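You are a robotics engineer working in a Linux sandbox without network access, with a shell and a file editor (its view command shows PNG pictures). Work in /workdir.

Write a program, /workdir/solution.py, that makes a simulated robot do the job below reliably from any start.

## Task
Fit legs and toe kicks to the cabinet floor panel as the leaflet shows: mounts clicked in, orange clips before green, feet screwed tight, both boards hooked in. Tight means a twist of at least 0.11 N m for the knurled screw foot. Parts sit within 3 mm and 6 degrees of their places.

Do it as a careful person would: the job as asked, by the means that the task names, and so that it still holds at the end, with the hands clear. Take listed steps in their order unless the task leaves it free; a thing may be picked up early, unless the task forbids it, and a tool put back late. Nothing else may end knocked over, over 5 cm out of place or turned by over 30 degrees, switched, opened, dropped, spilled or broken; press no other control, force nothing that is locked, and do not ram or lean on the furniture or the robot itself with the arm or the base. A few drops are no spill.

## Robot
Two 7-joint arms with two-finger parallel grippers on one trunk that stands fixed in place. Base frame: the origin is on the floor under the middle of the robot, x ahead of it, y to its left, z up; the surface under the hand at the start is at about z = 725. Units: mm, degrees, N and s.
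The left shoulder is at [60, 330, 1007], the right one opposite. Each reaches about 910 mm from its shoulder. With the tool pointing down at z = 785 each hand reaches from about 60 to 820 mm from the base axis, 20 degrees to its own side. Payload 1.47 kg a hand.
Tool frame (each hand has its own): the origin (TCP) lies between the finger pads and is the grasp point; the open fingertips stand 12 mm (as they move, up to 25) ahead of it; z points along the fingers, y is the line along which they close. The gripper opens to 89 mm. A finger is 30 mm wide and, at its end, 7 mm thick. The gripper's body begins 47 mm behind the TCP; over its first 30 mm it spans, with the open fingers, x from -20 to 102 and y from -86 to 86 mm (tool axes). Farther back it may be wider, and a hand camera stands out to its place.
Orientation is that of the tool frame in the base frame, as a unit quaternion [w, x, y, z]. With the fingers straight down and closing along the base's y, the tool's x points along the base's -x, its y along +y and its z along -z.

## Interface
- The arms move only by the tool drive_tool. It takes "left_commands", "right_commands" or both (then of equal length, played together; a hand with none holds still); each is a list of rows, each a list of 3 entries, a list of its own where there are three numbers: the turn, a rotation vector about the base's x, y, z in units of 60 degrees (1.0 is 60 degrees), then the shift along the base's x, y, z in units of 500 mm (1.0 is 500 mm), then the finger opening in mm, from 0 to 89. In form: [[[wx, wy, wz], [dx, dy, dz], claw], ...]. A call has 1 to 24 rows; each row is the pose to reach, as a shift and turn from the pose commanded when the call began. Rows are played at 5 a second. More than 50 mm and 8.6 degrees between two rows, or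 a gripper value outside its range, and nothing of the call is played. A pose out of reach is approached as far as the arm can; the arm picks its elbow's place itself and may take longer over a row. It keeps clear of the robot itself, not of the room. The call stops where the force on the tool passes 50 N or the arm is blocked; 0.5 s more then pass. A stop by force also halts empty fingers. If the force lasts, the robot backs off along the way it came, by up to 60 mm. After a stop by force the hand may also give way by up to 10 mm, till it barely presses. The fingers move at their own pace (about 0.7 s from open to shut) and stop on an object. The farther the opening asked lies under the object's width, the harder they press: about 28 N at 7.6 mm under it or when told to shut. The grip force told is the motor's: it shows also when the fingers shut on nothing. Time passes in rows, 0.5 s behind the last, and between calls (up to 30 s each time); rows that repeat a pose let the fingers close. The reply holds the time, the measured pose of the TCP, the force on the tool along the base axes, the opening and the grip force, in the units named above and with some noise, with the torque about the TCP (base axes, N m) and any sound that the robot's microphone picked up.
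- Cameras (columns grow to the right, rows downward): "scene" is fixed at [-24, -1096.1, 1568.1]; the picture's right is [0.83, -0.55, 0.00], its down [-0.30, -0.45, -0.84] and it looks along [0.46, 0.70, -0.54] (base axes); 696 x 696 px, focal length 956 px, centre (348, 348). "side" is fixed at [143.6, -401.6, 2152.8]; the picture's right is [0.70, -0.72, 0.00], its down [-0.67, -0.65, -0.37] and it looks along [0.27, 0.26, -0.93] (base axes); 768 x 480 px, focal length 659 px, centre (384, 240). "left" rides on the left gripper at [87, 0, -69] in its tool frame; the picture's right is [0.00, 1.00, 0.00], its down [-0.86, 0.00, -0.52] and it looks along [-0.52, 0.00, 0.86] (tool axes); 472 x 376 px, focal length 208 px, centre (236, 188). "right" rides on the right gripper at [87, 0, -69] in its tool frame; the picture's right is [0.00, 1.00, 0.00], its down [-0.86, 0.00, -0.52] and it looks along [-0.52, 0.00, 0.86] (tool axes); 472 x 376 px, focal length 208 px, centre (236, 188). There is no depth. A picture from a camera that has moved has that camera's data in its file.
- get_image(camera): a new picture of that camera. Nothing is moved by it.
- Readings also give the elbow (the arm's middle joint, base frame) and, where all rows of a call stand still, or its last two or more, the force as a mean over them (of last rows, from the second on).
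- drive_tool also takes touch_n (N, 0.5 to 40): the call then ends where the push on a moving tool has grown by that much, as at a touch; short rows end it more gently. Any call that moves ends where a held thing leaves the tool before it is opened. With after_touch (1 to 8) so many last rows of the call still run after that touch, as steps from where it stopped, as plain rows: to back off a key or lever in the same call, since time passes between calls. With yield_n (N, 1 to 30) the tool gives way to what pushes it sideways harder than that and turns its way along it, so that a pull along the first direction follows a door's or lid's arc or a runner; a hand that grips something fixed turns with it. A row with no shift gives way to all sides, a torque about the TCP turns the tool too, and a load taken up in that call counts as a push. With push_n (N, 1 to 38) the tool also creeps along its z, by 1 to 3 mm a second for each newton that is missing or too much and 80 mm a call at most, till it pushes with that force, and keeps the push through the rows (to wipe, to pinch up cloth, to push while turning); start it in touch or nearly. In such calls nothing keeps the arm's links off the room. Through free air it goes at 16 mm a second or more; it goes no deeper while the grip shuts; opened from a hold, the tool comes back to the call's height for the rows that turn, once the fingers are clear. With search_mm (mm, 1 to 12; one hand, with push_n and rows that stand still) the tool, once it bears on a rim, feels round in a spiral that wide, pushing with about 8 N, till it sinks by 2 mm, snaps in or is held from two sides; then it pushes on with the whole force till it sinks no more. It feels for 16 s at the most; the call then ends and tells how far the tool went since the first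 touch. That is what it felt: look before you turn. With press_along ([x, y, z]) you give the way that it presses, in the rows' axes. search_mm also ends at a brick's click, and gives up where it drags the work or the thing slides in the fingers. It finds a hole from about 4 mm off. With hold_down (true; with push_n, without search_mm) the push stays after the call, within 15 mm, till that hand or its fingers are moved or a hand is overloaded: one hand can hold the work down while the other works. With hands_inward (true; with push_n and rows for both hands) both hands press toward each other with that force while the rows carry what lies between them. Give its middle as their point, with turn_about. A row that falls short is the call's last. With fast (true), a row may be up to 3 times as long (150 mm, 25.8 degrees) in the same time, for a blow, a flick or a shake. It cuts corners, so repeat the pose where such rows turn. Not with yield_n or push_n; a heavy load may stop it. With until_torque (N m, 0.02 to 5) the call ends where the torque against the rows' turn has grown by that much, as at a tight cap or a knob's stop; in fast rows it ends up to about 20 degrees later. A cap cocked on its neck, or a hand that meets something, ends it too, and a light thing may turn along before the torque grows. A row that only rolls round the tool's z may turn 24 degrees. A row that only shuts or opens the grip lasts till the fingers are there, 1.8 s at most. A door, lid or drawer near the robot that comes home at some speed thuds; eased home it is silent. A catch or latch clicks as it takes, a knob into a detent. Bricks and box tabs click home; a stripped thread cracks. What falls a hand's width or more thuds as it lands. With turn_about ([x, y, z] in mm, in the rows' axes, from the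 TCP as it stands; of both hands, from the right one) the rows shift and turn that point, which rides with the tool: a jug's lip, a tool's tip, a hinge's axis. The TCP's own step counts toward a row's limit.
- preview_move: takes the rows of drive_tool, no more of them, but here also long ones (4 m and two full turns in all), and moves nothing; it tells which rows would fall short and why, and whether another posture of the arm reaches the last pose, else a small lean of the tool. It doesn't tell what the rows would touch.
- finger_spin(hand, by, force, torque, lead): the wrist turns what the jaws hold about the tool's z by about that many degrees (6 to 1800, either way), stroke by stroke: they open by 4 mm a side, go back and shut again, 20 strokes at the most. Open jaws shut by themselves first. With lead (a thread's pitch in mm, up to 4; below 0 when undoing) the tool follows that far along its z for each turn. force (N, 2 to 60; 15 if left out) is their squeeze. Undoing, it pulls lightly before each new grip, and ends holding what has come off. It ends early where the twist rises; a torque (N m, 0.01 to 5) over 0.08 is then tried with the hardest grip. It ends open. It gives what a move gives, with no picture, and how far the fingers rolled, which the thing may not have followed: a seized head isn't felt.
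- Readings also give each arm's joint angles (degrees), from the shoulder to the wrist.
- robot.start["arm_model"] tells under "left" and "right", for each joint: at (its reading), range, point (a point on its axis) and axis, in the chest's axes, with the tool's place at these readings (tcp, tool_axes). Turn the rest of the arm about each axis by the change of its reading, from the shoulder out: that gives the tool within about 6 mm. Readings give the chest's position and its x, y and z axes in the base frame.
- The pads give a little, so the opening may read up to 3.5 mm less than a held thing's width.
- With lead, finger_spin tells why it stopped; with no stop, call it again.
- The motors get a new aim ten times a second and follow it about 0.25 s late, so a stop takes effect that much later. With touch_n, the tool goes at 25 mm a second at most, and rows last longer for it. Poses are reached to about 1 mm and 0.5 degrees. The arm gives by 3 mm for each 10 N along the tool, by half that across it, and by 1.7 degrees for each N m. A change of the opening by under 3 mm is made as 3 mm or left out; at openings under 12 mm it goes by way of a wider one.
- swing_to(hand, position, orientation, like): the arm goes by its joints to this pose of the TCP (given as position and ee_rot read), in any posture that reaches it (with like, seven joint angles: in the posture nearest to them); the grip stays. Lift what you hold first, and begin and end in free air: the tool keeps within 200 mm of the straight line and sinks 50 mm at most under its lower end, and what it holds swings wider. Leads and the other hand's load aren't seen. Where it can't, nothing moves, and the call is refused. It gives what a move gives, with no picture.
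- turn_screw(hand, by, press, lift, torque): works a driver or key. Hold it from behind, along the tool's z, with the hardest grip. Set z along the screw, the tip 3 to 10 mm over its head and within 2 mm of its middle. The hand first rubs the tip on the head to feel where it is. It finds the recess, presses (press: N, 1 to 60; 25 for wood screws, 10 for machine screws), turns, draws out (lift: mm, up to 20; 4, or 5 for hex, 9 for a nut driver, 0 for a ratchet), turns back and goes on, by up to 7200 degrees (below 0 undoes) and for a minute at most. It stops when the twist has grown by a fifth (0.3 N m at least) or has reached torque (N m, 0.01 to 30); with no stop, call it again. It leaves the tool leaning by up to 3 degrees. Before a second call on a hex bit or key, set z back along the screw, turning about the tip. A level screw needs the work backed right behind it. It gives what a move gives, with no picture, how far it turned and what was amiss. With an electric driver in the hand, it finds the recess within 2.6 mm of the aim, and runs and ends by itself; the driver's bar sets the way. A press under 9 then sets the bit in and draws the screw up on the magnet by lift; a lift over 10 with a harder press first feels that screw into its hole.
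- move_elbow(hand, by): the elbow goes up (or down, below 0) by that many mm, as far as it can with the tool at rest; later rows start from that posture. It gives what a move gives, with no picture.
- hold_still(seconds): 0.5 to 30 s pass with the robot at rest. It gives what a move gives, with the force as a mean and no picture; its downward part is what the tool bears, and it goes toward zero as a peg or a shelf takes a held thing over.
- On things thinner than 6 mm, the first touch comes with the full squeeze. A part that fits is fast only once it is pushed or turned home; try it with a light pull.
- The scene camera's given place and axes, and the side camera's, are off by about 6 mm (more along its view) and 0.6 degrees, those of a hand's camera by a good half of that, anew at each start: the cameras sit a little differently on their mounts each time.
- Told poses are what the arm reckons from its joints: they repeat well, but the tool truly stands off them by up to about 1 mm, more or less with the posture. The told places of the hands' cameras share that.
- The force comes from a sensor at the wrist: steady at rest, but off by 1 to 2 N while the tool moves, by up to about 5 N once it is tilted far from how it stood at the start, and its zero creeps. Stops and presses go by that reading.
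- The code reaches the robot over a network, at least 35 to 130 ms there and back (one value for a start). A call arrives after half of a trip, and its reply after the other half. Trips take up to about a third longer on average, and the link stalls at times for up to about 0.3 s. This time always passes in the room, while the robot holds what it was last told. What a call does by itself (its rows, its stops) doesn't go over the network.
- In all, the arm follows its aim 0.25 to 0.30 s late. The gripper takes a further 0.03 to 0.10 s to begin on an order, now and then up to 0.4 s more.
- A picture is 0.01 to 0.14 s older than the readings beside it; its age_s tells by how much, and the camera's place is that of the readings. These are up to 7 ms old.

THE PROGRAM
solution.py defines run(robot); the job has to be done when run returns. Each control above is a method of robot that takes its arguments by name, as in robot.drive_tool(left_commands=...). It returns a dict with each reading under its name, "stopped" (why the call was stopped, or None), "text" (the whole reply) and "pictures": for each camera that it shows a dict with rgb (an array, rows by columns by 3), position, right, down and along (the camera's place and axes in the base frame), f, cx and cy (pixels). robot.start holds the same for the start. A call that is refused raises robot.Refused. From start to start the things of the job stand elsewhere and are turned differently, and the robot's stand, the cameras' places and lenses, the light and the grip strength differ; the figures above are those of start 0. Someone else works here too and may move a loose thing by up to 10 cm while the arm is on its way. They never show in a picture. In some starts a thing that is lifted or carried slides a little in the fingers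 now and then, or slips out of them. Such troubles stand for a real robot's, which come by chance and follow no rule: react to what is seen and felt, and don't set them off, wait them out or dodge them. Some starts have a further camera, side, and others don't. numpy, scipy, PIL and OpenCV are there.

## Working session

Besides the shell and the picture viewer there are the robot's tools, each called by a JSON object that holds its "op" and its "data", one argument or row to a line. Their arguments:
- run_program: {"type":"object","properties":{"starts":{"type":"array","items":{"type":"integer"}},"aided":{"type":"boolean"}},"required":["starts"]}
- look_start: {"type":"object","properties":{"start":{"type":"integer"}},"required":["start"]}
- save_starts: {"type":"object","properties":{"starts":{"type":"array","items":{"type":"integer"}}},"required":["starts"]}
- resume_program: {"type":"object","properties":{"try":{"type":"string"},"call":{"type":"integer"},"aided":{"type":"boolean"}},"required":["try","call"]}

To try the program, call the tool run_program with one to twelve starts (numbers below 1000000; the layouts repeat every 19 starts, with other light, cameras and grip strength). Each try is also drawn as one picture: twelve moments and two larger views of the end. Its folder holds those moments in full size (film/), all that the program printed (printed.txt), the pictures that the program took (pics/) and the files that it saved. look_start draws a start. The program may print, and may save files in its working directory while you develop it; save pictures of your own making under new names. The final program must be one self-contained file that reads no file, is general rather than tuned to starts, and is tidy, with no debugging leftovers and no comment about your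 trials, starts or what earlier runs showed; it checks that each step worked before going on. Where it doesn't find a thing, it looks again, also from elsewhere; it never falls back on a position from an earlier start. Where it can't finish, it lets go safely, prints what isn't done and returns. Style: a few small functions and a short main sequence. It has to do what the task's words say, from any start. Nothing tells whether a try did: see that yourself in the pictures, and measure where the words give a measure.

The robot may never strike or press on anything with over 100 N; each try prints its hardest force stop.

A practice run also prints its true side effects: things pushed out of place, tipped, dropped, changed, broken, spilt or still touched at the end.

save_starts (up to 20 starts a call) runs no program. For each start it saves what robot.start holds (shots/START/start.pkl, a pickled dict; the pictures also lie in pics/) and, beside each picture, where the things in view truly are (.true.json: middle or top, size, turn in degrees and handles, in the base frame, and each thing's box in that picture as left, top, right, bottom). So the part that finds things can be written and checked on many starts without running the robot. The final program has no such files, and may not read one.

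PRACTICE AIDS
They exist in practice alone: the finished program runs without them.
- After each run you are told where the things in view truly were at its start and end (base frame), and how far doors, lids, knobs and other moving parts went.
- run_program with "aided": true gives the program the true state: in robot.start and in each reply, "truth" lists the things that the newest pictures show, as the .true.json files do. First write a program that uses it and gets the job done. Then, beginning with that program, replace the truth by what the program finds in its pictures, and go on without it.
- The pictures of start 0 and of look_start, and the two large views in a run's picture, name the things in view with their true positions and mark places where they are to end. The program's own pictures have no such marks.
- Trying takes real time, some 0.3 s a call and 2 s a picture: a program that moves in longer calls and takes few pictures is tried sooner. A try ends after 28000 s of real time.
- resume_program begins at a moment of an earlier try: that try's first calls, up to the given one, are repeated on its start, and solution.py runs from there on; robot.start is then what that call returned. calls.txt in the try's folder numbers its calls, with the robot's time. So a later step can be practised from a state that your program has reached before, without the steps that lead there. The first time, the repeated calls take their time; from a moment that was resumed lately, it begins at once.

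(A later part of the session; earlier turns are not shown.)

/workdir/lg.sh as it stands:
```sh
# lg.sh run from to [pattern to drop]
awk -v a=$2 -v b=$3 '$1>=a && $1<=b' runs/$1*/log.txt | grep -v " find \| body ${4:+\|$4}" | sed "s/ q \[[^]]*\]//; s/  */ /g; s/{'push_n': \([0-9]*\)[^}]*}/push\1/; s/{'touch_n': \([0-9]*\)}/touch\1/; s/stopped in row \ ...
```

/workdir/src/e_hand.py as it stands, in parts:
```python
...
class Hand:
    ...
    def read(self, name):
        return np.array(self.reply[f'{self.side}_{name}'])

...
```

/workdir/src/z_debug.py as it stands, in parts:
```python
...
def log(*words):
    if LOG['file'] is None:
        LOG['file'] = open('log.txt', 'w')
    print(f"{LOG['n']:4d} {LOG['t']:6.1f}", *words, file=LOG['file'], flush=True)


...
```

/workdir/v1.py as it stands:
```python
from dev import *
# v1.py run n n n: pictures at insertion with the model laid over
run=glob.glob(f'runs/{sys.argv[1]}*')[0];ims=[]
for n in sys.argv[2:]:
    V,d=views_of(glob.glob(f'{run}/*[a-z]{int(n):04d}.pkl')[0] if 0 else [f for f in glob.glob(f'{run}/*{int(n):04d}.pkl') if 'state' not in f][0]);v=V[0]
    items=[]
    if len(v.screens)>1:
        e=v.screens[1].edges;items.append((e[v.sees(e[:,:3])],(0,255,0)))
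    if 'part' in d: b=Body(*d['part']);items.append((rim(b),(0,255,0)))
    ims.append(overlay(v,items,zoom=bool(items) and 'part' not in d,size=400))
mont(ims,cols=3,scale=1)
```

```bash
cd /workdir; sh lg.sh 019_start78 92 112 around; echo; sh lg.sh 019_start81 150 166 around; echo; sh lg.sh 019_start82 62 88 around; echo; sh lg.sh 019_start84 208 224 around;  sh lg.sh 019_start84 266 283 around
```

```text
 92 162.2 MOVE 1 mount [521.6 204. 725. 42.3 0.] right 10 40 0 2.7
 93 166.3 . r 17 [521.9 202.6 877.3] F [0. 0.6 1.1] T [-0.11 -0.01 -0.02] o 50.0 
 96 168.3 . r 1 [518.6 203.8 876.7] F [-0.7 0.8 0.2] T [-0.11 -0.09 -0.03] o 50.0 
 97 172.1 . r 16 touch5 [519. 203.2 799.6] F [-0.8 0.8 0.7] T [-0.13 -0.1 -0.02] o 50.0 
 100 174.1 . r 1 [519. 203.2 799.7] F [-0.6 0.5 0.7] T [-0.08 -0.07 -0.02] o 50.0 
 101 176.3 . r 8 touch5 [519.6 203. 759.2] F [-0.6 0.3 0.5] T [-0.05 -0.07 -0.02] o 50.0 
 102 177.8 . r 1 [518.9 202.8 759.6] F [-0.3 1.1 0.4] T [-0.16 -0.03 -0.03] o 40.0 
 102 177.8 picked [-0.59 -0.08 0.03 0.03 0.1 0.03]
 103 179.8 . r 7 [518.3 202.7 886.] F [-0.3 0.7 -0.3] T [-0.09 -0.04 -0.03] o 40.0 
 104 184.8 . r 20 [758.4 -140.2 886.4] F [-0.2 -0.2 0.1] T [0.02 -0.03 -0.01] o 4.4 STOP20: the held thing left the tool thud
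 104 184.8 MISHAP the right hand was held up
 106 186.8 . l 1 [449.5 461.8 1000.] F [-0.1 0.5 0.2] T [-0.08 -0.02 -0.02] o 60.4 
 107 187.6 . l 0 swing [449.5 461.6 1004.2] F [-0.2 0.2 0.] T [-0.03 -0.04 0.] o 60.4 
 109 189.7 . r 1 [758.3 -140. 886.5] F [-0.4 0. 0.] T [0.01 -0.05 0.] o 10.0 
 110 190.5 . r 0 swing [758.2 -140.2 891.1] F [-0.6 0. -0.2] T [0.01 -0.09 0.] o 10.0 
 111 193.3 . r 11 [450.1 -462.3 999.2] F [-0.2 0.3 -0.6] T [-0.02 -0.03 -0.01] o 10.0 
 112 194.1 . r 0 swing [450.4 -462.3 999.4] F [-0.4 0.1 -0.3] T [0. -0.06 0.] o 10.0 

 150 252.4 MOVE 3 mount [663.9 173.1 725. 68.4 0.] left 0 40 270 2.5
 151 255.6 . l 10 [663.9 172.5 875.2] F [0.6 -0.6 -0.1] T [0.07 0.08 0.01] o 50.0 
 154 257.7 . l 1 [664.5 173.9 874.8] F [1.1 0. -0.5] T [-0.02 0.15 0.01] o 50.0 
 155 261.5 . l 16 touch5 [664.7 174.5 797.9] F [0.7 -0.5 -0.1] T [0.07 0.1 0.01] o 50.0 
 158 263.6 . l 1 [664.7 174.5 798.] F [0.8 -0.6 -0.3] T [0.09 0.12 0.01] o 50.0 
 159 266.0 . l 9 touch5 [664.2 174.2 756.8] F [1. -0.3 0.1] T [0.04 0.14 0.] o 50.0 
 160 267.7 . l 1 [664.4 174.1 757.8] F [0.4 -0.2 0.5] T [0.06 0.08 0.01] o 40.1 
 160 267.7 picked [-0.11 0.05 -0.31 -0.22 0.13 -0.08]
 161 269.7 . l 7 [664.2 173.9 884.7] F [1. -0.1 -1.1] T [0.03 0.15 0.] o 40.1 
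 162 274.4 . l 22 [534.7 -108.1 884.] F [0.8 -0.3 -0.3] T [0.05 0.11 0.01] o 0.0 STOP20: the held thing left the tool; thud
 162 274.4 MISHAP the left hand was held up
 164 276.5 . l 1 [534.7 -108.2 884.] F [0.8 -0.2 -0.2] T [0.03 0.12 0.] o 9.9 
 165 277.3 . l 0 swing [535. -108.3 888.2] F [0.8 -0.4 -0.4] T [0.05 0.12 0.01] o 9.9 

 62 82.5 MOVE 0 mount [540.2 100.8 725. 68. 0.] right 0 40 0 2.1
 63 115.4 . r 11 [541.3 101.3 875.4] F [-0.3 -0.1 0.5] T [0.03 -0.08 0.01] o 49.9 
 66 117.3 . r 1 [541.7 101.4 874.9] F [-0.5 -0.5 0.2] T [0.08 -0.08 -0.01] o 49.9 
 67 121.1 . r 16 touch5 [541.4 101.2 797.9] F [-0.4 -0.3 0.2] T [0.06 -0.06 0.01] o 49.9 
 70 123.0 . r 1 [541.4 101.7 798.6] F [-0.5 -0.3 0.1] T [0.06 -0.08 0.] o 49.9 
 71 125.4 . r 9 touch5 [540.6 100.7 757.3] F [-0.4 -0.3 0.3] T [0.06 -0.06 0.01] o 49.9 
 72 126.9 . r 1 [540.8 100.8 757.7] F [-0.2 -0.3 0.4] T [0.04 -0.04 0.01] o 40.0 
 72 126.9 picked [-0.35 0.02 -0.21 0. 0. -0.21]
 73 128.9 . r 7 [540.8 101.1 883.7] F [-0.4 -0.4 -0.6] T [0.06 -0.05 0.] o 40.0 
 74 131.6 . r 10 [659.9 -8.5 884.7] F [-0.2 -0.1 0.2] T [0.02 -0.05 -0.01] o 40.0 
 76 132.6 slide mount [1. -1. -1.] 0.83 [1. -1. -1.] 0.83 
 76 132.6 held [-0.21 0.03 -0.03 -0.01 -0.13 -0.03]
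 76 132.6 panel [0.22 -0.09 -0.92 0.08 0.02 -0.08]
 76 132.6 host [0.01 -0.09 0. 0. 0. 0.]
 77 133.5 . r 1 [659.6 -9. 884.9] F [-0.3 -0.2 -0.1] T [0.03 -0.04 0.] o 40.0 
 78 137.1 . r 21 touch5 [660.6 -9.1 809.2] F [-0.2 0.1 0.4] T [0. -0.05 0.] o 0.0 STOP16: the held thing left the tool 
 79 137.9 . r 1 [660.1 -9.4 815.3] F [-0.5 -0.2 0.] T [0.05 -0.08 -0.01] o 0.0 
 81 138.9 slide mount [-5. -34. 1.] 0.59 [-2. -1. 0.] 0.35 !!
 81 138.9 held [-0.66 -1.33 -0. -0.12 -0.26 -0.05]
 81 138.9 panel [-0.49 -0.29 -0.96 0.07 0.01 0.02]
 81 138.9 host [0. 0. 0. 0. 0. -0.]
 82 140.1 . r 2 [654.7 -10.1 815.9] F [-0.4 -0.4 0.1] T [0.06 -0.07 -0.01] o 0.0 
 83 142.1 . r 7 touch6 [654.5 -10.8 800.2] F [-0.4 -0.2 0.4] T [0.04 -0.07 0.] o 0.0 
 83 142.1 PECK mount 0 IN -2.6 [0.11 -0.02 0.17 -0.17 -0.09] right 0
 83 142.1 MISHAP the part is not in the fingers
 85 143.9 . l 1 [450.6 462.1 1000.1] F [0.2 0.8 -0.4] T [-0.11 0.02 -0.02] o 88.7 
 86 144.7 . l 0 swing [451.5 462. 1004.5] F [0. 0.5 -0.3] T [-0.05 -0.01 -0.01] o 88.7 
 88 146.7 . r 1 [654.4 -10.9 800.] F [-0.3 -0.2 0.4] T [0.04 -0.05 0.] o 9.9 

 208 332.7 . l 12 [449.8 462.4 999.9] F [0.7 -0.4 -0.7] T [0.05 0.05 0.01] o 40.0 
 209 333.6 . l 0 swing [449.6 462.1 1000.] F [0.4 -0.2 -0.1] T [0.03 0.07 0.] o 40.0 
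 210 333.6 MOVE 5 leg [759.3 -39.1 725. 4.2 0.] right 20 30 0 2.1
 211 337.7 . r 13 [756.2 -40.7 889.9] F [0.9 0.5 0.2] T [-0.05 0.1 -0.04] o 40.0 
 214 340.4 . r 1 [754.9 -38.3 889.8] F [1. 0.1 0.2] T [-0.01 0.1 -0.02] o 40.0 
 215 341.1 . r 1 touch5 [754.9 -38.3 889.7] F [0.8 0.3 0.2] T [-0.03 0.07 -0.03] o 40.0 
 218 343.0 . r 1 [754.2 -39.3 890.2] F [0.8 0.5 0.4] T [-0.07 0.09 -0.03] o 40.0 
 219 347.8 . r 21 touch5 [755.1 -38.9 787.2] F [0.9 0.5 0.4] T [-0.07 0.1 -0.04] o 40.0 
 220 348.8 . r 1 [754.9 -38.9 787.1] F [0.9 0.5 0.5] T [-0.06 0.14 -0.03] o 29.9 
 220 348.8 picked [-0.33 -0.74 0.21 -0.31 0.18 0.12]
 221 350.3 . r 7 [754.8 -38.7 864.8] F [0.5 0.3 -0.3] T [-0.02 0.04 -0.04] o 0.0 STOP5: the held thing left the tool; 
 221 350.3 MISHAP the right hand was held up
 223 352.3 . l 1 [449.6 461.8 999.7] F [0.1 -0.3 -0.4] T [0.05 0. 0.] o 49.9 
 224 353.1 . l 0 swing [449.2 461.9 1003.9] F [0. -0.1 -0.2] T [0.01 -0.01 0.] o 49.9 
 268 397.4 MOVE 5 leg [775.4 -35.7 725. 4.3 0.] right 20 30 0 3.0
 269 431.0 . r 10 [771.4 -36.7 890.5] F [0.9 0.1 0.1] T [-0.01 0.09 -0.03] o 40.0 
 272 433.6 . r 1 [771.3 -35.4 890.5] F [1. 0. 0.3] T [0. 0.12 -0.01] o 40.0 
 273 434.4 . r 1 touch5 [771.3 -35.3 890.5] F [0.9 0.1 0.3] T [-0.01 0.09 -0.02] o 40.0 
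 276 436.3 . r 1 [771.3 -35.3 890.4] F [1.2 0.3 0.3] T [-0.05 0.14 -0.03] o 40.0 
 277 441.1 . r 21 touch5 [770.3 -35.7 787.2] F [1.2 0.3 0.2] T [-0.03 0.15 -0.03] o 40.0 
 278 442.0 . r 1 [770.4 -35.7 787.4] F [1. 0. 0.2] T [0.01 0.11 -0.02] o 29.9 
 278 442.0 picked [-0.69 -0.5 -0.24 0. 0.08 0.08]
 279 443.6 . r 7 [770.8 -35.3 880.7] F [1.1 -0.1 0.] T [0.01 0.12 -0.01] o 0.0 STOP5: the held thing left the tool; 
 279 443.6 MISHAP the right hand was held up
 281 445.6 . l 1 [450.9 461.8 1000.] F [0.6 -0.3 -0.1] T [0.06 0.09 -0.01] o 59.2 
 282 446.6 . l 0 swing [452. 461.7 1004.5] F [0.3 -0.3 -0.2] T [0.03 0.03 -0.01] o 59.2 
```

```bash
cd /workdir; cat dev.py tools.py; ls runs/019_start81 | head -50 | tr '\n' ' '; ls runs/019_start81/film
```

```text
import glob,time,re,sys
from tools import *
for f in sorted(glob.glob('/workdir/src/*.py')): exec(compile(open(f).read(),f,'exec'))
def log(*a):
    if VERBOSE[0]: print(*a)
VERBOSE=[0]
def save(*a,**k):pass
def save_state(*a):pass
class FakeRobot:
    start=start(0);Refused=Exception
def bench_of(path):
    b=Bench(FakeRobot);load_state(b,pickle.load(open(path,'rb')));return b
def views_of(path):
    d=pickle.load(open(path,'rb'));out=[]
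    for r in d['views']:
        v=View.__new__(View);v.rgb=r['rgb'];v.light=(r['rgb'].astype('f4')/255)**2.2+.002;v.focal,v.centre,v.camera,v.grey=r['focal'],r['centre'],r['camera'],r['grey'];v.screens=[Body(*b) for b in r['screens']];v.side=r['side'];out.append(v)
    return out,d
def overlay(v,items,zoom=True,size=400):
    U=[v.pixels(apply(inv(v.camera),P[:,:3])) for P,c in items]
    if zoom:
        u=U[0] if len(U[0]) else np.array([[0,0],[400,400.]]);c=(u.max(0)+u.min(0))/2;h=max((u.max(0)-u.min(0)).max()/2*1.4,20);k=size/2/h;W=H=size
    else: c=v.centre;k=size/400;W,H=int(v.rgb.shape[1]*k),int(v.rgb.shape[0]*k)
    A=np.array([[k,0,W/2-k*c[0]],[0,k,H/2-k*c[1]]]);w=cv2.warpAffine((255*(v.rgb/255)**.7).astype('u1'),A,(W,H),flags=cv2.INTER_CUBIC)
    for u,(P,col) in zip(U,items):
        for q in u:
            if np.abs(q).max()<2000: cv2.circle(w,tuple((((q-c)*k+[W/2,H/2])*16).astype(int)),16,col,-1,cv2.LINE_AA,4)
    return w
import json,glob,pickle,numpy as np,cv2
def things(s):
    d={}
    for f in sorted(glob.glob(f'shots/{s}/pics/*.true.json')):
        for t in json.load(open(f))['things']:
            d[(t['name'],tuple(t['centre']))]=t
    return [d[k] for k in sorted(d)]
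def start(s): return pickle.load(open(f'shots/{s}/start.pkl','rb'))
def shots(run,n='shots.pkl'): return pickle.load(open(glob.glob(f'runs/{run}*/'+n)[0],'rb'))
def mont(ims,out='/tmp/a.jpg',cols=2,scale=2,rgb=True):
    ims=[cv2.resize(i[...,::-1] if rgb and i.ndim==3 else i,None,fx=scale,fy=scale,interpolation=cv2.INTER_CUBIC) for i in ims]
    ims=[cv2.cvtColor(i,cv2.COLOR_GRAY2BGR) if i.ndim==2 else i for i in ims]
    H=max(i.shape[0] for i in ims);W=max(i.shape[1] for i in ims)
    rows=(len(ims)+cols-1)//cols
    o=np.zeros((H*rows,W*cols,3),np.uint8)
    for k,i in enumerate(ims): o[k//cols*H:k//cols*H+i.shape[0],k%cols*W:k%cols*W+i.shape[1]]=i
    cv2.imwrite(out,o,[cv2.IMWRITE_JPEG_QUALITY,92])
after0091.pkl after0120.pkl after0149.pkl calls.txt film film.png log.txt pick0068.pkl pick0072.pkl pick0097.pkl pick0101.pkl pick0126.pkl pick0130.pkl pick0153.pkl pick0157.pkl pics printed.txt resurveyall0270.pkl seat0079.pkl seat0083.pkl seat0108.pkl seat0112.pkl seat0137.pkl seat0141.pkl solution.py state0063.pkl state0091.pkl state0120.pkl state0149.pkl state0270.pkl survey0063.pkl 00_0s.png
01_20s.png
02_42s.png
03_67s.png
04_87s.png
05_141s.png
06_168s.png
07_202s.png
08_240s.png
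09_296s.png
10_370s.png
11_427s.png
```

View /workdir/runs/019_start81/film.png

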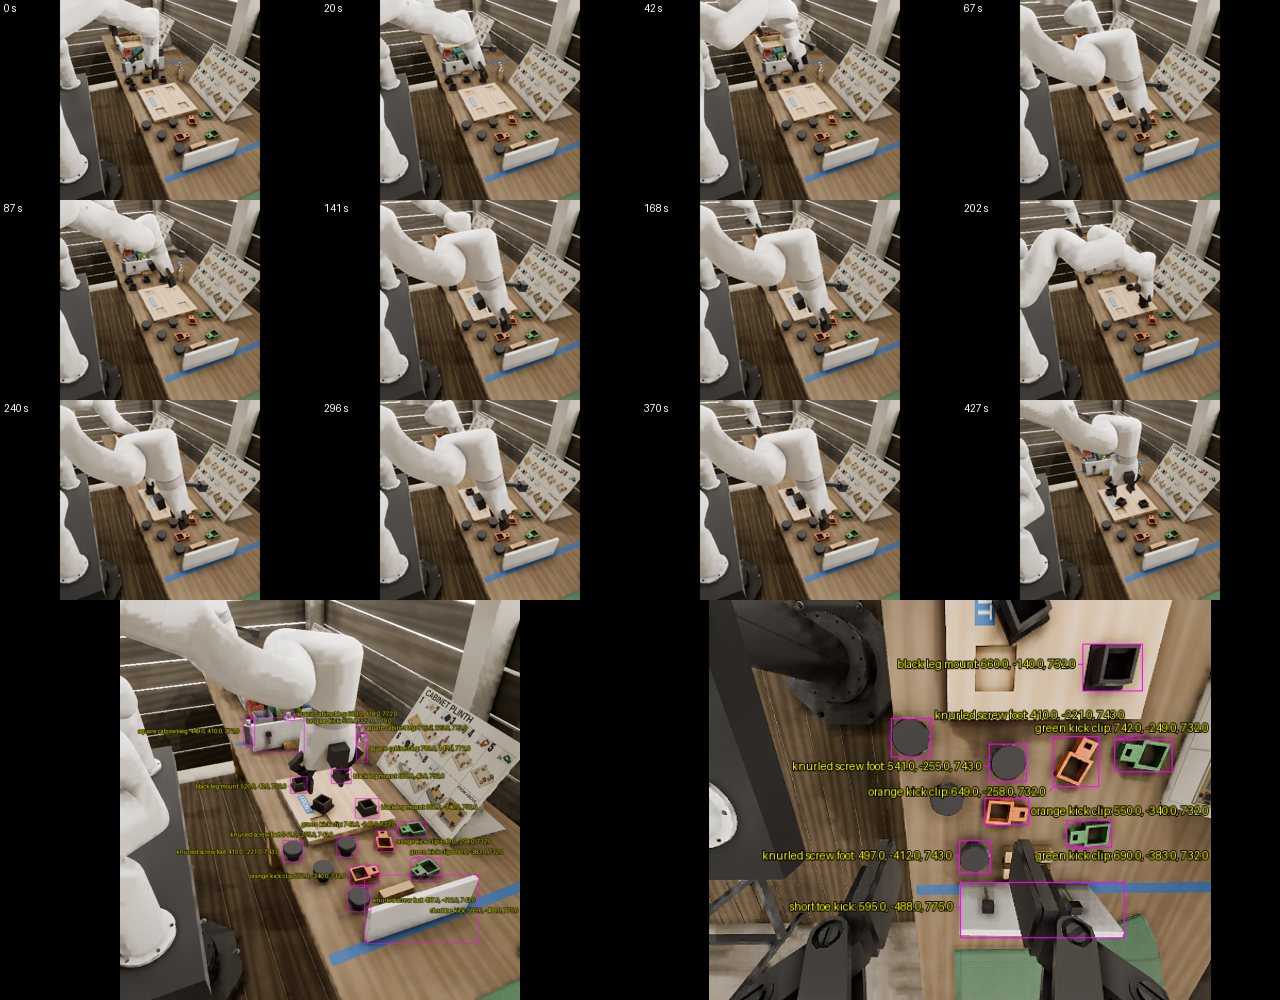

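```bash
cd /workdir; grep -n "MOVE\|PECK\|slide\|held\|host\|panel \[\|AFTER" runs/019_start80/log.txt | awk '$2>=425 && $2<=480' | cut -d' ' -f2- | sed 's/  */ /g' | cut -c1-120
```

```text
439 685.4 slide green clip [-1.5 -4. 5. ] 0.78 [2. 0. 0.] 0.75 
439 685.4 held [ 0.36 -0.15 -0. -0.05 0.08 -0.05]
439 685.4 panel [ 0.46 -0.6 -0.65 -0.17 0.15 -0.03]
439 685.4 host [ 0.03 -0.16 0. 0. 0. 0.03]
443 689.8 slide green clip [-1. -5. -4.] 0.74 [ 1. -2. 0.] 0.68 
443 689.8 held [ 0.04 -0.14 -0. -0.02 0.03 -0.11]
443 689.8 panel [-0.11 -0.16 -0.9 -0.27 0.12 0.02]
443 689.8 host [-0.26 0.06 0. 0. 0. 0.03]
445 693.1 PECK green clip 0 out 49.2 [-0.35 0.96 -0.16 -0.16 -0.11] right 20
448 695.2 slide green clip [-1.5 -7. -4. ] 0.75 [ 0. -2. 0.] 0.71 
448 695.2 held [ 0.2 -0.52 0. -0.03 0.06 -0.11]
448 695.2 panel [ 0.12 0.05 -0.92 -0.26 -0.12 -0.02]
448 695.2 host [ 0.44 -0.33 0. 0. 0. 0.03]
450 698.1 PECK green clip 1 out 53.0 [-0.18 0.27 -0.14 0.14 -0.23] right 20
453 700.2 slide green clip [ 0.5 -5. 1. ] 0.75 [-0.5 -2. 1. ] 0.7 
453 700.2 held [ 0.22 -0.38 -0. -0. 0.04 -0.05]
453 700.2 panel [-0.1 -0.07 -1.22 -0.31 -0.17 -0.03]
453 700.2 host [ 0.18 -0.45 0. 0. 0. -0.09]
455 703.1 PECK green clip 2 out 52.7 [-0.31 0.8 0.17 0.14 -0.18] right 20
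458 705.3 slide green clip [ 1.5 -2. 6. ] 0.75 [-1. -2. 0.] 0.73 
458 705.3 held [-0.1 0.03 -0. 0.01 0.06 -0.07]
458 705.3 panel [ 0.11 -0.11 -1.02 -0.3 -0.14 0.02]
458 705.3 host [ 0.36 -0.36 0. 0. 0. 0.05]
460 708.2 PECK green clip 3 out 52.6 [-0.07 0.13 -0.3 -0.15 0.19] right 20
463 710.3 slide green clip [ 0. -1. 3.] 0.77 [-0.5 -2. 1. ] 0.76 
463 710.3 held [-0.1 -0.09 -0. -0.01 0.04 0.07]
463 710.3 panel [-0.17 0.14 -1.08 -0.32 -0.16 0.01]
463 710.3 host [ 0.41 -0.38 0. 0. 0. 0.04]
465 713.3 PECK green clip 4 out 53.3 [-0.16 0.02 0.06 0.25 0.27] right 20
468 715.4 slide green clip [ 1. -29. 1.] 0.72 [-0.5 -1. 2. ] 0.7 
468 715.4 held [-0.13 0.15 -0. 0.02 0.12 0.01]
468 715.4 panel [ 0.11 -0.08 -1.36 -0.31 -0.23 0.06]
468 715.4 host [ 0.48 -0.75 0. 0. 0. -0.08]
470 718.3 PECK green clip 5 out 53.2 [ 0.44 0.53 -0.17 -0.21 -0.4 ] right 20
473 720.4 slide green clip [ -1. -33. -2.] 0.74 [-1. 0. 2.] 0.73 
473 720.4 held [0.03 0.07 0. 0. 0.01 0.02]
473 720.4 panel [ 0.19 0.24 -1.07 -0.21 -0.03 -0.08]
473 720.4 host [ 0.81 -0.17 0. 0. 0. 0.1 ]
475 723.2 PECK green clip 6 out 53.2 [-0.11 0.57 0.53 -0.12 0.02] right 20
478 725.3 slide green clip [ 1.5 -1. 6. ] 0.71 [-0.5 -1. 1. ] 0.69 
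478 725.3 held [-0.02 -0.07 -0. 0.01 0.07 -0.05]
478 725.3 panel [-0.05 -0.16 -1.1 -0.26 -0.07 0.05]
478 725.3 host [ 0.61 -0.44 0. 0. 0. -0.01]
480 728.2 PECK green clip 7 out 52.0 [-0.22 -0.03 -0.54 0.06 0.24] right 20
```

```bash
cd /workdir; ls runs/019_start80 | grep "seat04[3-9]\|pick04[2-9]" | tr '\n' ' '; grep "AFTER" runs/019_start*/log.txt | sed 's/  */ /g; s/runs.019_start//; s/log.txt://' | awk '{$3="";print}' | cut -c1-90
```

```text
pick0428.pkl pick0432.pkl seat0439.pkl seat0443.pkl seat0448.pkl seat0453.pkl seat0458.pkl seat0463.pkl seat0468.pkl seat0473.pkl seat0478.pkl seat0483.pkl seat0488.pkl seat0493.pkl seat0498.pkl 77/ 89  AFTER mount [0.28 0.09 0. 0. 0. 0.57] [0.75 0.94 1.73]
77/ 118  AFTER mount [-0.01 0. 0. 0. 0. 0.01] [0.8 0.92 1.67]
77/ 147  AFTER mount [0.12 0.11 0. 0. 0. 0.21] [0.69 0.94 1.64]
77/ 195  AFTER mount [ 0.31 -0.35 0. 0. 0. 0.16] [0.92 0.65 1.72]
77/ 223  AFTER leg [ 0.85 -0.08 0. 0. 0. -0.36] [0.82 0.75 1.05]
77/ 259  AFTER leg [ 0.4 0.06 0. 0. 0. -0.15] [0.79 0.8 1.59]
77/ 290  AFTER leg [ 0.5 -0.33 0. 0. 0. 0.07] [0.7 0.77 0.32]
77/ 318  AFTER leg [ 0.77 -0.42 0. 0. 0. 0.25] [0.7 0.88 1.65]
77/ 347  AFTER orange clip [-0.6 0.53 0. 0. 0. 0.03] [0.81 0.88 1.54]
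77/ 374  AFTER orange clip [-0.09 0.04 0. 0. 0. 0.42] [0.84 0.84 1.69]
77/ 401  AFTER green clip [0.01 0.73 0. 0. 0. 0.02] [0.77 0.8 1.74]
77/ 427  AFTER green clip [ 0.27 0.84 0. 0. 0. -0.63] [0.88 0.86 1.6 ]
77/ 454  AFTER foot [ 0.9 0.97 0. 0. 0. -0. ] [0.5 0.41 1.72]
78/ 89  AFTER mount [ 0.12 0.1 0. 0. 0. -0.15] [0.63 0.86 1.63]
79/ 98  AFTER mount [ 0.18 -0.08 0. 0. 0. 0.3 ] [0.61 0.9 1.6 ]
79/ 212  AFTER mount [-0.11 0.08 0. 0. 0. 0.06] [0.69 0.94 1.68]
79/ 241  AFTER mount [ 0.23 -0.23 0. 0. 0. 0.2 ] [0.63 0.78 1.62]
79/ 291  AFTER mount [0.48 0.15 0. 0. 0. 0.06] [0.88 0.61 1.61]
79/ 324  AFTER leg [ 0.02 -0.16 0. 0. 0. -0.23] [0.79 0.56 0.65]
79/ 360  AFTER leg [0.62 0.01 0. 0. 0. 0.16] [0.79 0.79 0.81]
79/ 393  AFTER leg [-0.45 -0.23 0. 0. 0. -1.43] [0.52 0.56 0.16]
79/ 420  AFTER leg [ 0.93 -0.09 0. 0. 0. -0.41] [0.73 0.76 1.41]
79/ 449  AFTER orange clip [-0.13 0.11 0. 0. 0. -0.23] [0.81 0.77 1.64]
79/ 476  AFTER orange clip [-0.5 0.26 0. 0. 0. -0.7 ] [0.73 0.91 1.62]
79/ 503  AFTER green clip [ 0.44 0.25 0. 0. 0. -0.42] [0.79 0.85 1.56]
79/ 529  AFTER green clip [ 0.58 0.58 0. 0. 0. -0.12] [0.91 0.68 1.48]
79/ 555  AFTER foot [ 2.07 0.66 0. 0. 0. -0. ] [0.6 0.62 1.66]
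80/ 88  AFTER mount [ 0.41 -0.01 0. 0. 0. 0.16] [0.65 0.92 1.71]
80/ 115  AFTER mount [ 0.39 -0.03 0. 0. 0. 0.01] [0.78 0.92 1.71]
80/ 198  AFTER mount [0.2 0.1 0. 0. 0. 0.14] [0.8 0.92 1.71]
80/ 227  AFTER mount [ 0.4 -0.08 0. 0. 0. 0.29] [0.75 0.9 1.69]
80/ 253  AFTER leg [ 0.97 -0.47 0. 0. 0. 0.54] [0.76 0.63 1.3 ]
80/ 299  AFTER leg [ 0.35 -0.02 0. 0. 0. 0.51] [0.88 0.86 1.16]
80/ 327  AFTER leg [-0.32 0.43 0. 0. 0. -0.07] [0.79 0.64 0.54]
80/ 360  AFTER leg [ 0.44 -0.36 0. 0. 0. 0.72] [0.76 0.83 1.22]
80/ 396  AFTER orange clip [-1.29 -0.03 0. 0. 0. -0.61] [0.76 0.91 1.63]
80/ 423  AFTER orange clip [-0.34 0.19 0. 0. 0. 0.71] [0.9 0.91 1.75]
80/ 623  AFTER green clip [ 0.04 0.47 0. 0. 0. -0.07] [0.93 0.91 1.62]
80/ 649  AFTER green clip [ 0.44 0.01 0. 0. 0. -0.02] [0.9 0.91 1.54]
80/ 676  AFTER foot [ 0.12 -0.17 0. 0. 0. 0. ] [0.43 0.38 1.7 ]
81/ 91  AFTER mount [-0.02 -0.1 0. 0. 0. 0.24] [0.78 0.94 1.34]
81/ 120  AFTER mount [-0.03 0.17 0. 0. 0. 0.17] [0.63 0.92 1.14]
81/ 149  AFTER mount [ 0.22 -0.12 0. 0. 0. -0.02] [0.78 0.94 1.42]
83/ 114  AFTER mount [ 0.47 -0.11 0. 0. 0. -0.18] [0.63 0.92 1.68]
83/ 143  AFTER mount [ 0.3 -0.1 0. 0. 0. 0.19] [0.63 0.92 1.66]
83/ 226  AFTER mount [ 0.88 0.27 0. 0. 0. -0.11] [0.55 0.69 1.67]
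83/ 253  AFTER mount [ 0.22 -0.25 0. 0. 0. 0.27] [0.94 0.69 1.64]
83/ 289  AFTER leg [-0.14 -0. 0. 0. 0. 0.67] [0.64 0.56 0.46]
83/ 315  AFTER leg [ 0.53 0.43 0. 0. 0. -0.96] [0.73 0.81 1.16]
83/ 341  AFTER leg [0.93 0.39 0. 0. 0. 0.7 ] [0.64 0.67 0.38]
83/ 367  AFTER leg [ 0.53 -0.58 0. 0. 0. 1.15] [0.7 0.82 1.95]
83/ 396  AFTER orange clip [-0.74 -0.87 0. 0. 0. 0.54] [0.73 0.88 1.73]
83/ 422  AFTER orange clip [-0.32 -1.38 0. 0. 0. 0.93] [0.78 0.91 1.72]
83/ 450  AFTER green clip [ 0.25 0.95 0. 0. 0. -0.01] [0.82 0.94 1.29]
83/ 476  AFTER green clip [-0.16 0.3 0. 0. 0. -0.21] [0.89 0.78 1.52]
83/ 502  AFTER foot [ 0.61 -0.22 0. 0. 0. -0. ] [0.6 0.62 1.52]
84/ 96  AFTER mount [ 0.57 -0.01 0. 0. 0. 0.21] [0.69 0.92 1.66]
84/ 125  AFTER mount [ 0.11 -0.07 0. 0. 0. -0.44] [0.88 0.94 1.71]
84/ 154  AFTER mount [1.05 0.04 0. 0. 0. 0.99] [0.69 0.84 1.67]
84/ 181  AFTER mount [ 0.42 -0.42 0. 0. 0. 0.18] [0.92 0.75 1.63]
84/ 207  AFTER leg [ 1.15 0.07 0. 0. 0. -0.24] [0.52 0.78 1.3 ]
```

```bash
cd /workdir; python3 v1.py 019_start80 439 443 448 473 498 432; sh lg.sh 019_start80 424 452 around
```

```text
 424 659.6 MOVE 10 green clip [734.3 -492.5 725. 100.5 0.] right 20 40 0 3.3
 425 661.7 . r 1 [508.6 -189.2 888.] F [0.4 0.2 0.] T [-0.01 0.06 -0.07] o 50.2 
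 426 664.6 . r 10 [734.1 -491.4 887.6] F [0.3 -0.3 -0.1] T [0.04 0.06 -0.07] o 50.2 
 429 666.6 . r 1 [733.7 -491.5 887.9] F [-0.3 -0.2 0.2] T [0.04 -0.01 -0.04] o 50.2 
 430 671.6 . r 22 touch5 [734.2 -491.6 782.6] F [0.1 0.1 0.3] T [0.01 0.03 -0.06] o 50.2 
 433 673.9 . r 1 [734.1 -493.2 782.9] F [-0.1 -0.2 0.1] T [0.03 0.01 -0.05] o 50.2 
 434 675.5 . r 5 touch5 [734.4 -492.5 758.6] F [0.1 -0.2 0.2] T [0.04 0.04 -0.06] o 50.2 
 435 677.0 . r 1 [734.8 -492.9 759.1] F [0.1 -0.2 0.2] T [0.05 0.03 -0.06] o 39.9 
 435 677.0 picked [0.12 -0.44 -0.41 0.12 0.21 0.14]
 436 679.0 . r 7 [734.1 -493. 894.7] F [0.1 -0.1 -0.4] T [0.02 0.03 -0.06] o 39.9 
 437 684.3 . r 23 [660.7 -190.2 895.6] F [0.2 -0.4 -0.7] T [0.06 0.01 0.05] o 39.9 
 439 685.4 slide green clip [-1.5 -4. 5.] 0.78 [2. 0. 0.] 0.75 
 439 685.4 held [0.36 -0.15 -0. -0.05 0.08 -0.05]
 439 685.4 panel [0.46 -0.6 -0.65 -0.17 0.15 -0.03]
 439 685.4 host [0.03 -0.16 0. 0. 0. 0.03]
 440 686.5 . r 1 [662.2 -189.9 895.9] F [0.2 -0.4 -0.4] T [0.03 0. 0.04] o 39.9 
 441 688.7 . r 8 touch5 [661.4 -189.9 859.7] F [0. 0. -0.3] T [-0.01 -0.02 0.04] o 39.9 
 443 689.8 slide green clip [-1. -5. -4.] 0.74 [1. -2. 0.] 0.68 
 443 689.8 held [0.04 -0.14 -0. -0.02 0.03 -0.11]
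 443 689.8 panel [-0.11 -0.16 -0.9 -0.27 0.12 0.02]
 443 689.8 host [-0.26 0.06 0. 0. 0. 0.03]
 444 691.0 . r 1 [661.4 -190.2 860.2] F [0.1 0.1 -0.3] T [-0.02 -0.01 0.04] o 39.9 
 445 693.1 . r 25 touch6 [662.5 -190.1 849.3] F [-0.3 -0.9 0.2] T [-0.05 0. 0.01] o 39.9 STOP7: touch
 445 693.1 PECK green clip 0 out 49.2 [-0.35 0.96 -0.16 -0.16 -0.11] right 20
 446 694.1 . r 2 [661.4 -190.2 855.] F [0. -0.7 -1.2] T [-0.07 0. 0.03] o 39.9 
 448 695.2 slide green clip [-1.5 -7. -4.] 0.75 [0. -2. 0.] 0.71 
 448 695.2 held [0.2 -0.52 0. -0.03 0.06 -0.11]
 448 695.2 panel [0.12 0.05 -0.92 -0.26 -0.12 -0.02]
 448 695.2 host [0.44 -0.33 0. 0. 0. 0.03]
 449 696.3 . r 1 [661.2 -190.5 855.2] F [-0.2 -0.7 -1.6] T [-0.05 0.01 0.02] o 39.9 
 450 698.1 . r 24 touch6 [661.7 -190.4 849.6] F [-0.3 -1.3 -0.1] T [-0.02 -0.01 0.01] o 39.9 STOP6: touch
 450 698.1 PECK green clip 1 out 53.0 [-0.18 0.27 -0.14 0.14 -0.23] right 20
 451 699.1 . r 2 [660.8 -189.8 855.7] F [-0.1 -0.9 -1.4] T [0.01 -0.01 0.02] o 39.9 
```

View /tmp/a.jpg

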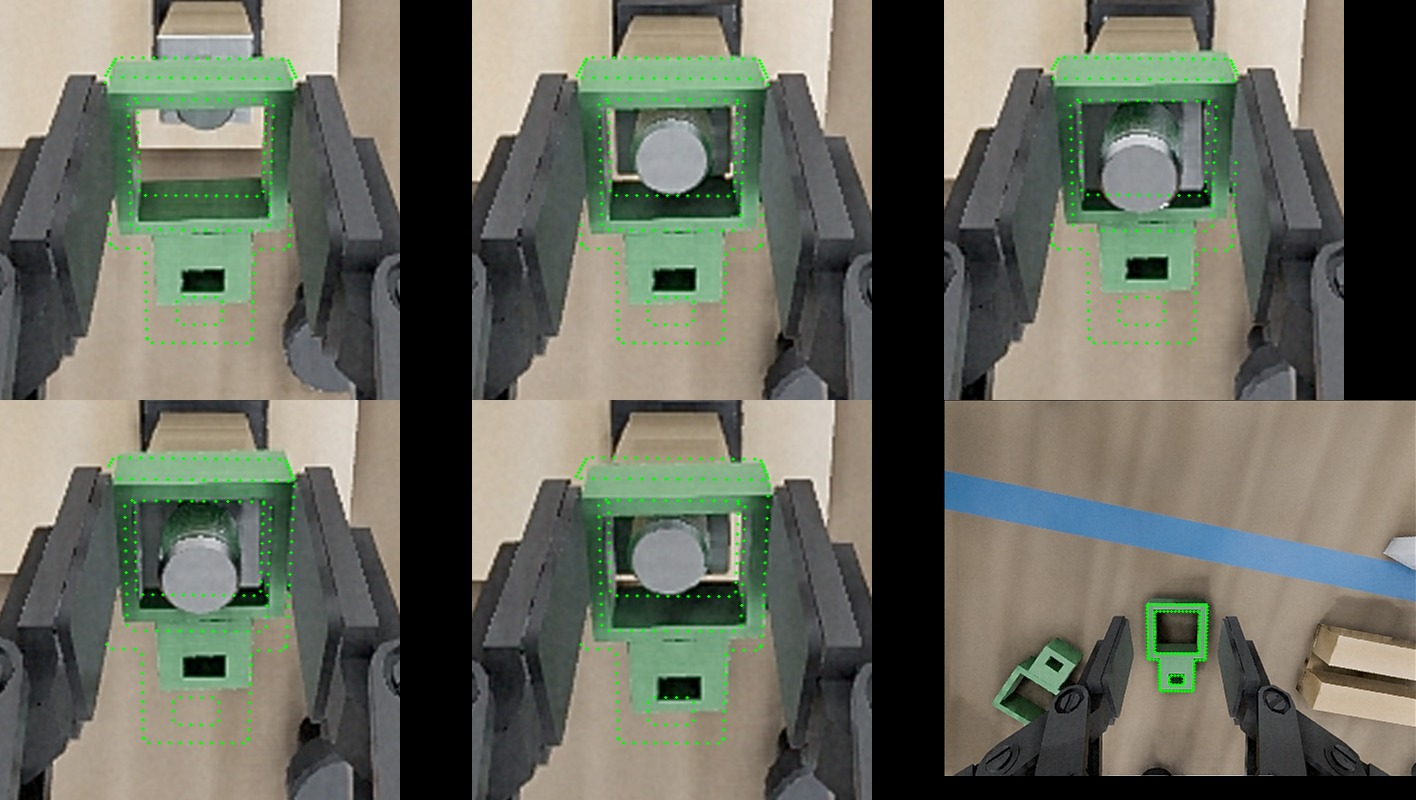

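```bash
cd /workdir; grep "MOVE\|PECK\|slide\|held\|host\|picked" runs/019_start80/log.txt | awk '$1>=254 && $1<=299' | sed 's/  */ /g' | cut -c1-120; python3 v1.py 019_start80 258 262 268 272 277 292
```

```text
 254 421.8 MOVE 5 leg [691.4 101.1 725. 34.4 0. ] right 20 30 0 2.1
 264 435.9 picked [-0.12 -0.05 -0.25 -0.1 0.23 -0.05]
 268 443.0 slide leg [ 0.5 -2. 0. ] 1.0 [ 0.5 -2. 0. ] 1.0 
 268 443.0 held [-0.65 0.36 -0.01 -0.05 -0.28 0.04]
 268 443.0 host [0.09 0. 0. 0. 0. 0.03]
 272 449.4 slide leg [ 1. -2. 0.] 1.05 [ 1. -2. 0.] 1.05 
 272 449.4 held [ 0.06 -0.18 -0.01 -0.01 -0.22 0.07]
 272 449.4 host [ 0.02 0.05 0. 0. 0. -0.04]
 274 452.1 PECK leg 0 out 20.4 [ 0.08 -0.21 0.11 -0.04 -0.16] right 20
 277 454.4 slide leg [ 1.5 -4. 0. ] 1.05 [ 0.5 -2. 0. ] 0.89 !!
 277 454.4 held [ 0.04 -0.23 0. -0.05 0.54 -0.04]
 277 454.4 host [-0.14 0.01 0. 0. 0. 0.07]
 279 457.4 PECK leg 1 out 17.6 [-0.77 -0.33 -0.29 -0.03 -0.21] right 20
 282 459.5 slide leg [ 0.5 -1. 0. ] 0.98 [ 0.5 -1. 0. ] 0.98 
 282 459.5 held [-0.37 0.43 -0. -0.03 0.13 -0.06]
 282 459.5 host [-0.04 -0. 0. 0. 0. 0.01]
 284 462.3 PECK leg 2 out 19.3 [ 0.38 0.42 0.03 -0.22 0.43] right 20
 287 464.6 slide leg [ 0.5 -3. 0. ] 0.99 [ 0. -2. -1.] 0.93 
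 287 464.6 held [-0.97 -0.01 -0.01 -0.05 -0.3 0.05]
 287 464.6 host [ 0.03 0.04 0. 0. 0. -0. ]
 289 467.5 PECK leg 3 out 20.4 [-0.38 0.43 0.16 0.17 -0.04] right 20
 292 469.6 slide leg [ 1.5 -5. 0. ] 1.04 [ 0.5 -2. -1. ] 0.91 
 292 469.6 held [-0.11 -0.14 -0. 0.01 -0.02 0.04]
 292 469.6 host [-0.07 0.05 0. 0. 0. 0.07]
 294 474.1 PECK leg 4 IN 2.7 [ 0.58 -0.28 -0.02 -0.21 -0.15] right 20Traceback (most recent call last):
  File "/workdir/v1.py", line 5, in <module>
    V,d=views_of(glob.glob(f'{run}/*[a-z]{int(n):04d}.pkl')[0] if 0 else [f for f in glob.glob(f'{run}/*{int(n):04d}.pkl') if 'state' not in f][0]);v=V[0]
                                                                         ~~~~~~~~~~~~~~~~~~~~~~~~~~~~~~~~~~~~~~~~~~~~~~~~~~~~~~~~~~~~~~~~~~~~~~^^^
IndexError: list index out of range
```

View /tmp/a.jpg

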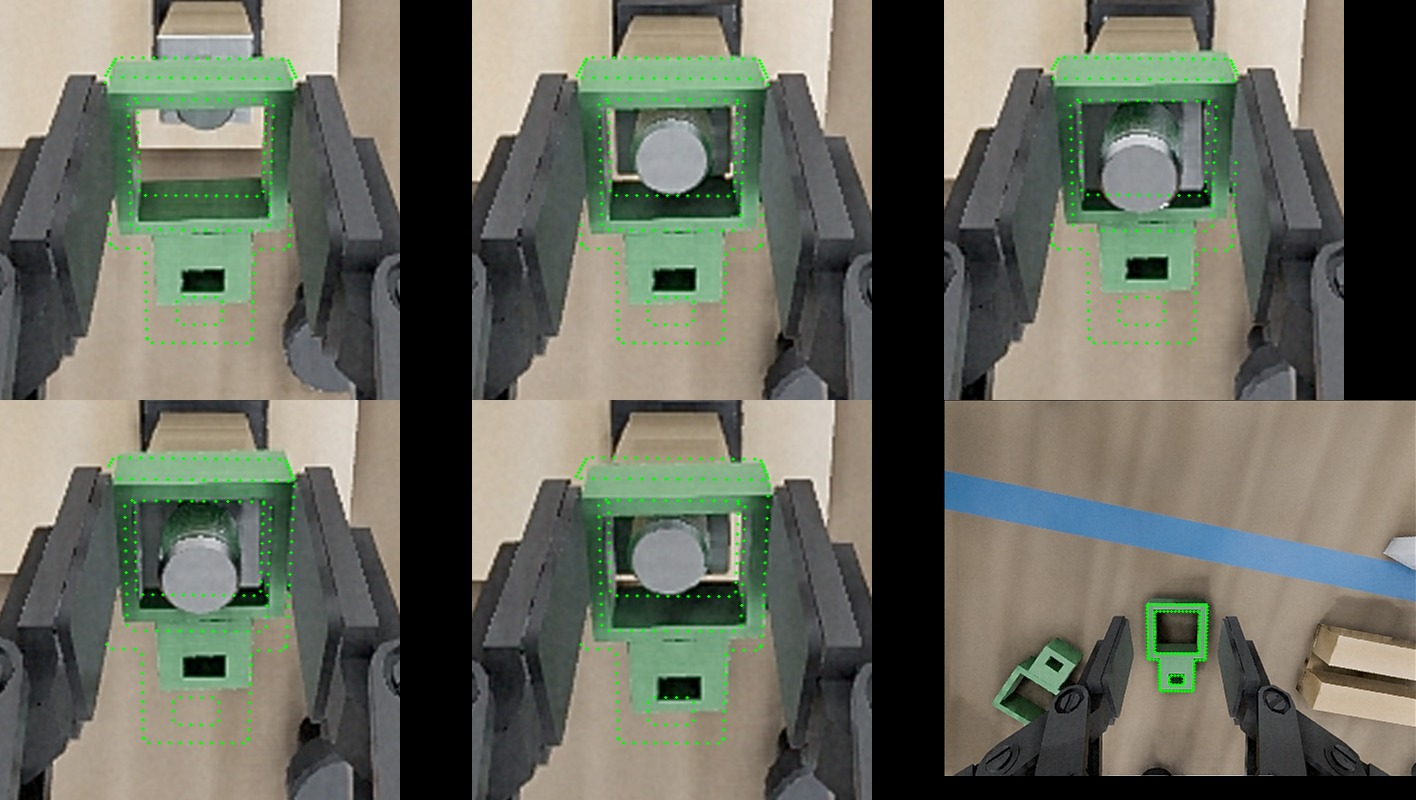

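```bash
cd /workdir; sed -i 's/size=400/size=int(__import__("os").environ.get("SZ",400))/' v1.py; SZ=460 python3 v1.py 019_start80 268 272 277 282 287 292; sh lg.sh 019_start80 270 280 around
```

```text
 270 448.3 . r 18 touch5 [657.1 -189.5 836.7] F [0.4 -0.1 -1.6] T [0.02 0.03 -0.02] o 30.0 
 272 449.4 slide leg [1. -2. 0.] 1.05 [1. -2. 0.] 1.05 
 272 449.4 held [0.06 -0.18 -0.01 -0.01 -0.22 0.07]
 272 449.4 panel [0.3 0. 0.36 -0.03 0.31 -0.02]
 272 449.4 host [0.02 0.05 0. 0. 0. -0.04]
 273 450.5 . r 1 [657.1 -189.6 836.6] F [0.2 0. -1.3] T [0.01 0.02 -0.02] o 30.0 
 274 452.1 . r 13 touch6 [657.7 -189.6 827.9] F [-0.3 -0.2 -0.7] T [-0.01 0.05 -0.03] o 30.0 STOP5: touch
 274 452.1 PECK leg 0 out 20.4 [0.08 -0.21 0.11 -0.04 -0.16] right 20
 275 453.3 . r 2 [658. -189.9 835.2] F [0.2 -0.2 -1.5] T [0.03 0.02 -0.01] o 30.0 
 277 454.4 slide leg [1.5 -4. 0.] 1.05 [0.5 -2. 0.] 0.89 !!
 277 454.4 held [0.04 -0.23 0. -0.05 0.54 -0.04]
 277 454.4 panel [-0.16 0.07 0.26 0.04 0.24 -0.01]
 277 454.4 host [-0.14 0.01 0. 0. 0. 0.07]
 278 455.7 . r 1 [658.6 -190.4 834.4] F [0.4 -0.2 -1.5] T [0.03 0.04 -0.01] o 30.0 
 279 457.4 . r 11 touch6 [657.9 -189.8 827.4] F [-0.3 -0.2 -1.6] T [0.05 0.07 -0.01] o 30.0 STOP5: touch
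 279 457.4 PECK leg 1 out 17.6 [-0.77 -0.33 -0.29 -0.03 -0.21] right 20
 280 458.4 . r 2 [658.5 -189.8 833.8] F [0.1 0. -1.5] T [0.01 0. -0.02] o 30.0 
```

View /tmp/a.jpg

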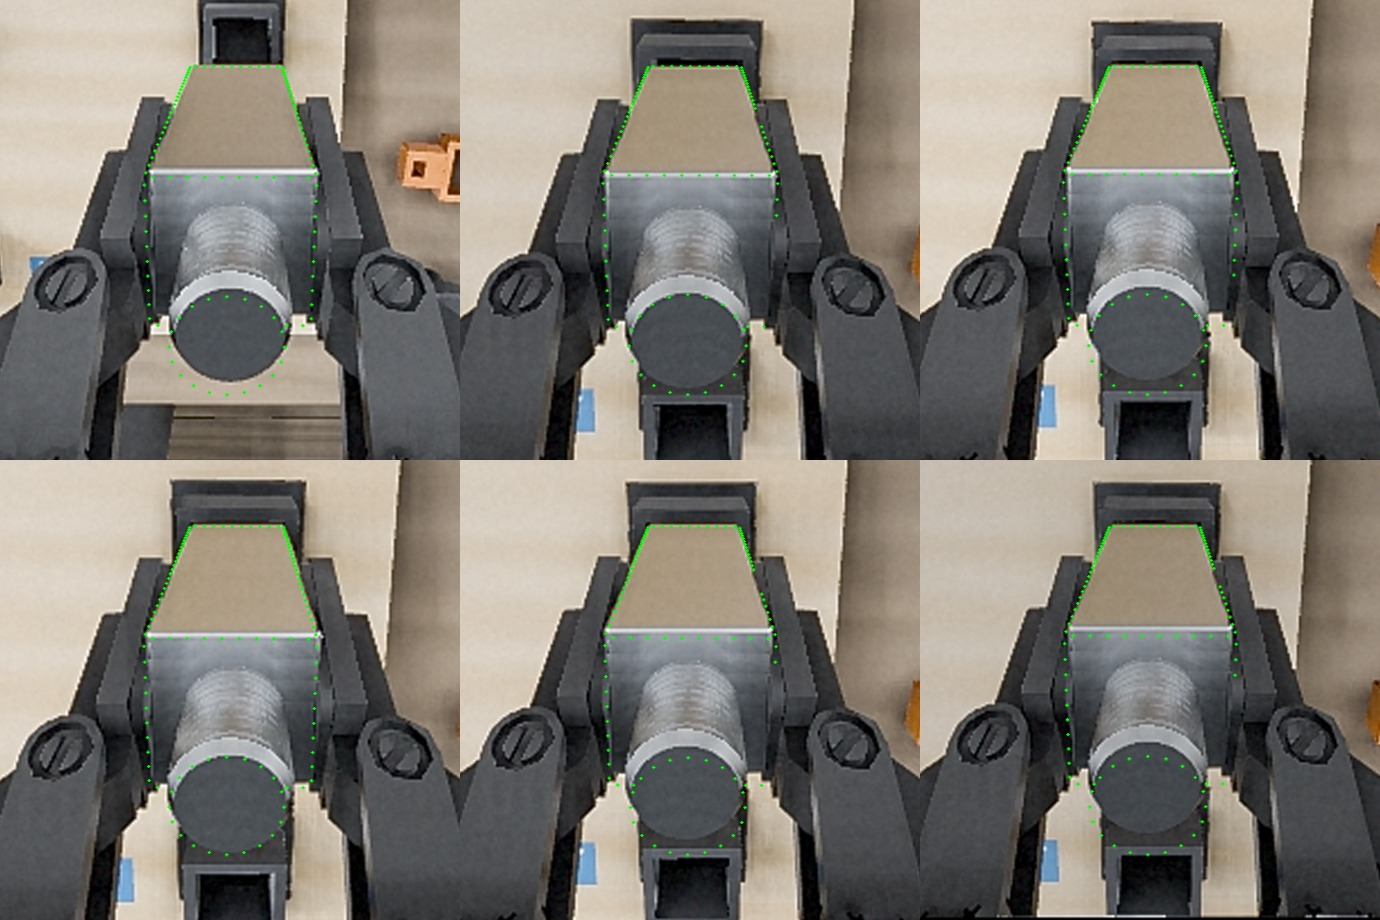

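```bash
cd /workdir; cat > /tmp/pk.py <<'E'
import re,glob,sys
for f in sorted(glob.glob(f'runs/{sys.argv[1]}_*/log.txt')):
    L=open(f).read().splitlines();out=[];last=None;pk=None
    for i,l in enumerate(L):
        if ' picked' in l: pk=float(re.search(r'\[\s*([-\d.]+)\s+([-\d.]+)\s+([-\d.]+)\s*\]',L[i-1]).group(3))
        if 'PECK' in l:
            m=re.search(r'PECK (.*?) (\d+) (IN|out) ([-\d.]+)',l);p=L[i-1]
            z=float(re.search(r'\[\s*([-\d.]+)\s+([-\d.]+)\s+([-\d.]+)\s*\]',p).group(3));F=re.search(r'F \[(.*?)\]',p).group(1).split()
            if m.group(2)=='0': out.append([m.group(1)[:3]])
            out[-1].append(f"{z-pk:.1f}{'*' if m.group(3)=='IN' else ''}{'' if 'stopped' in p else '~'}")
    print(f[10:17],' | '.join(' '.join(o[:9]) for o in out))
E
python3 /tmp/pk.py 019
```

```text
tart77/ mou 13.1* | mou 13.2* | mou 13.3* | mou 13.2* | leg 20.2* | leg 39.8 40.7 20.3* | leg 40.8 20.4* | leg 20.2*~ | ora 42.4*~ | ora 42.3* | gre 42.1*~ | gre 56.1* | foo 107.2*~
tart78/ mou 13.4*
tart79/ mou 21.9 21.7 18.8* | mou 16.3 16.5 16.4 16.3 16.2 16.2 16.0* | mou 13.2* | mou 13.3* | leg 43.9 21.8*~ | leg 39.5 42.1 20.0* | leg 23.8 23.5*~ | leg 20.3* | ora 42.0*~ | ora 42.0*~ | gre 42.0*~ | gre 56.0*~ | foo 107.2*~
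tart80/ mou 13.3* | mou 13.5* | mou 13.4* | mou 13.2* | leg 20.4* | leg 40.3 39.8 41.5 39.9 20.4* | leg 22.6* | leg 40.5 20.3* | ora 45.0 45.3 45.1* | ora 41.8*~ | gre 90.2 90.5 90.0 89.8 90.1 90.1 90.2 89.3 | gre 42.4*~ | gre 56.2* | foo 107.1*~
tart81/ mou 13.4* | mou 13.4* | mou 13.5*
tart82/ mou 42.5*~
tart83/ mou 15.2 13.4 13.5 17.0 17.0 13.6* | mou 13.7* | mou 13.5* | mou 13.4* | leg 42.1 39.6 20.1* | leg 20.2* | leg 20.1* | leg 19.8*~ | ora 42.0* | ora 41.9*~ | gre 42.2* | gre 55.8* | foo 107.6*~
tart84/ mou 17.8 13.4* | mou 13.0* | mou 13.3* | mou 13.1* | leg 20.1*
```

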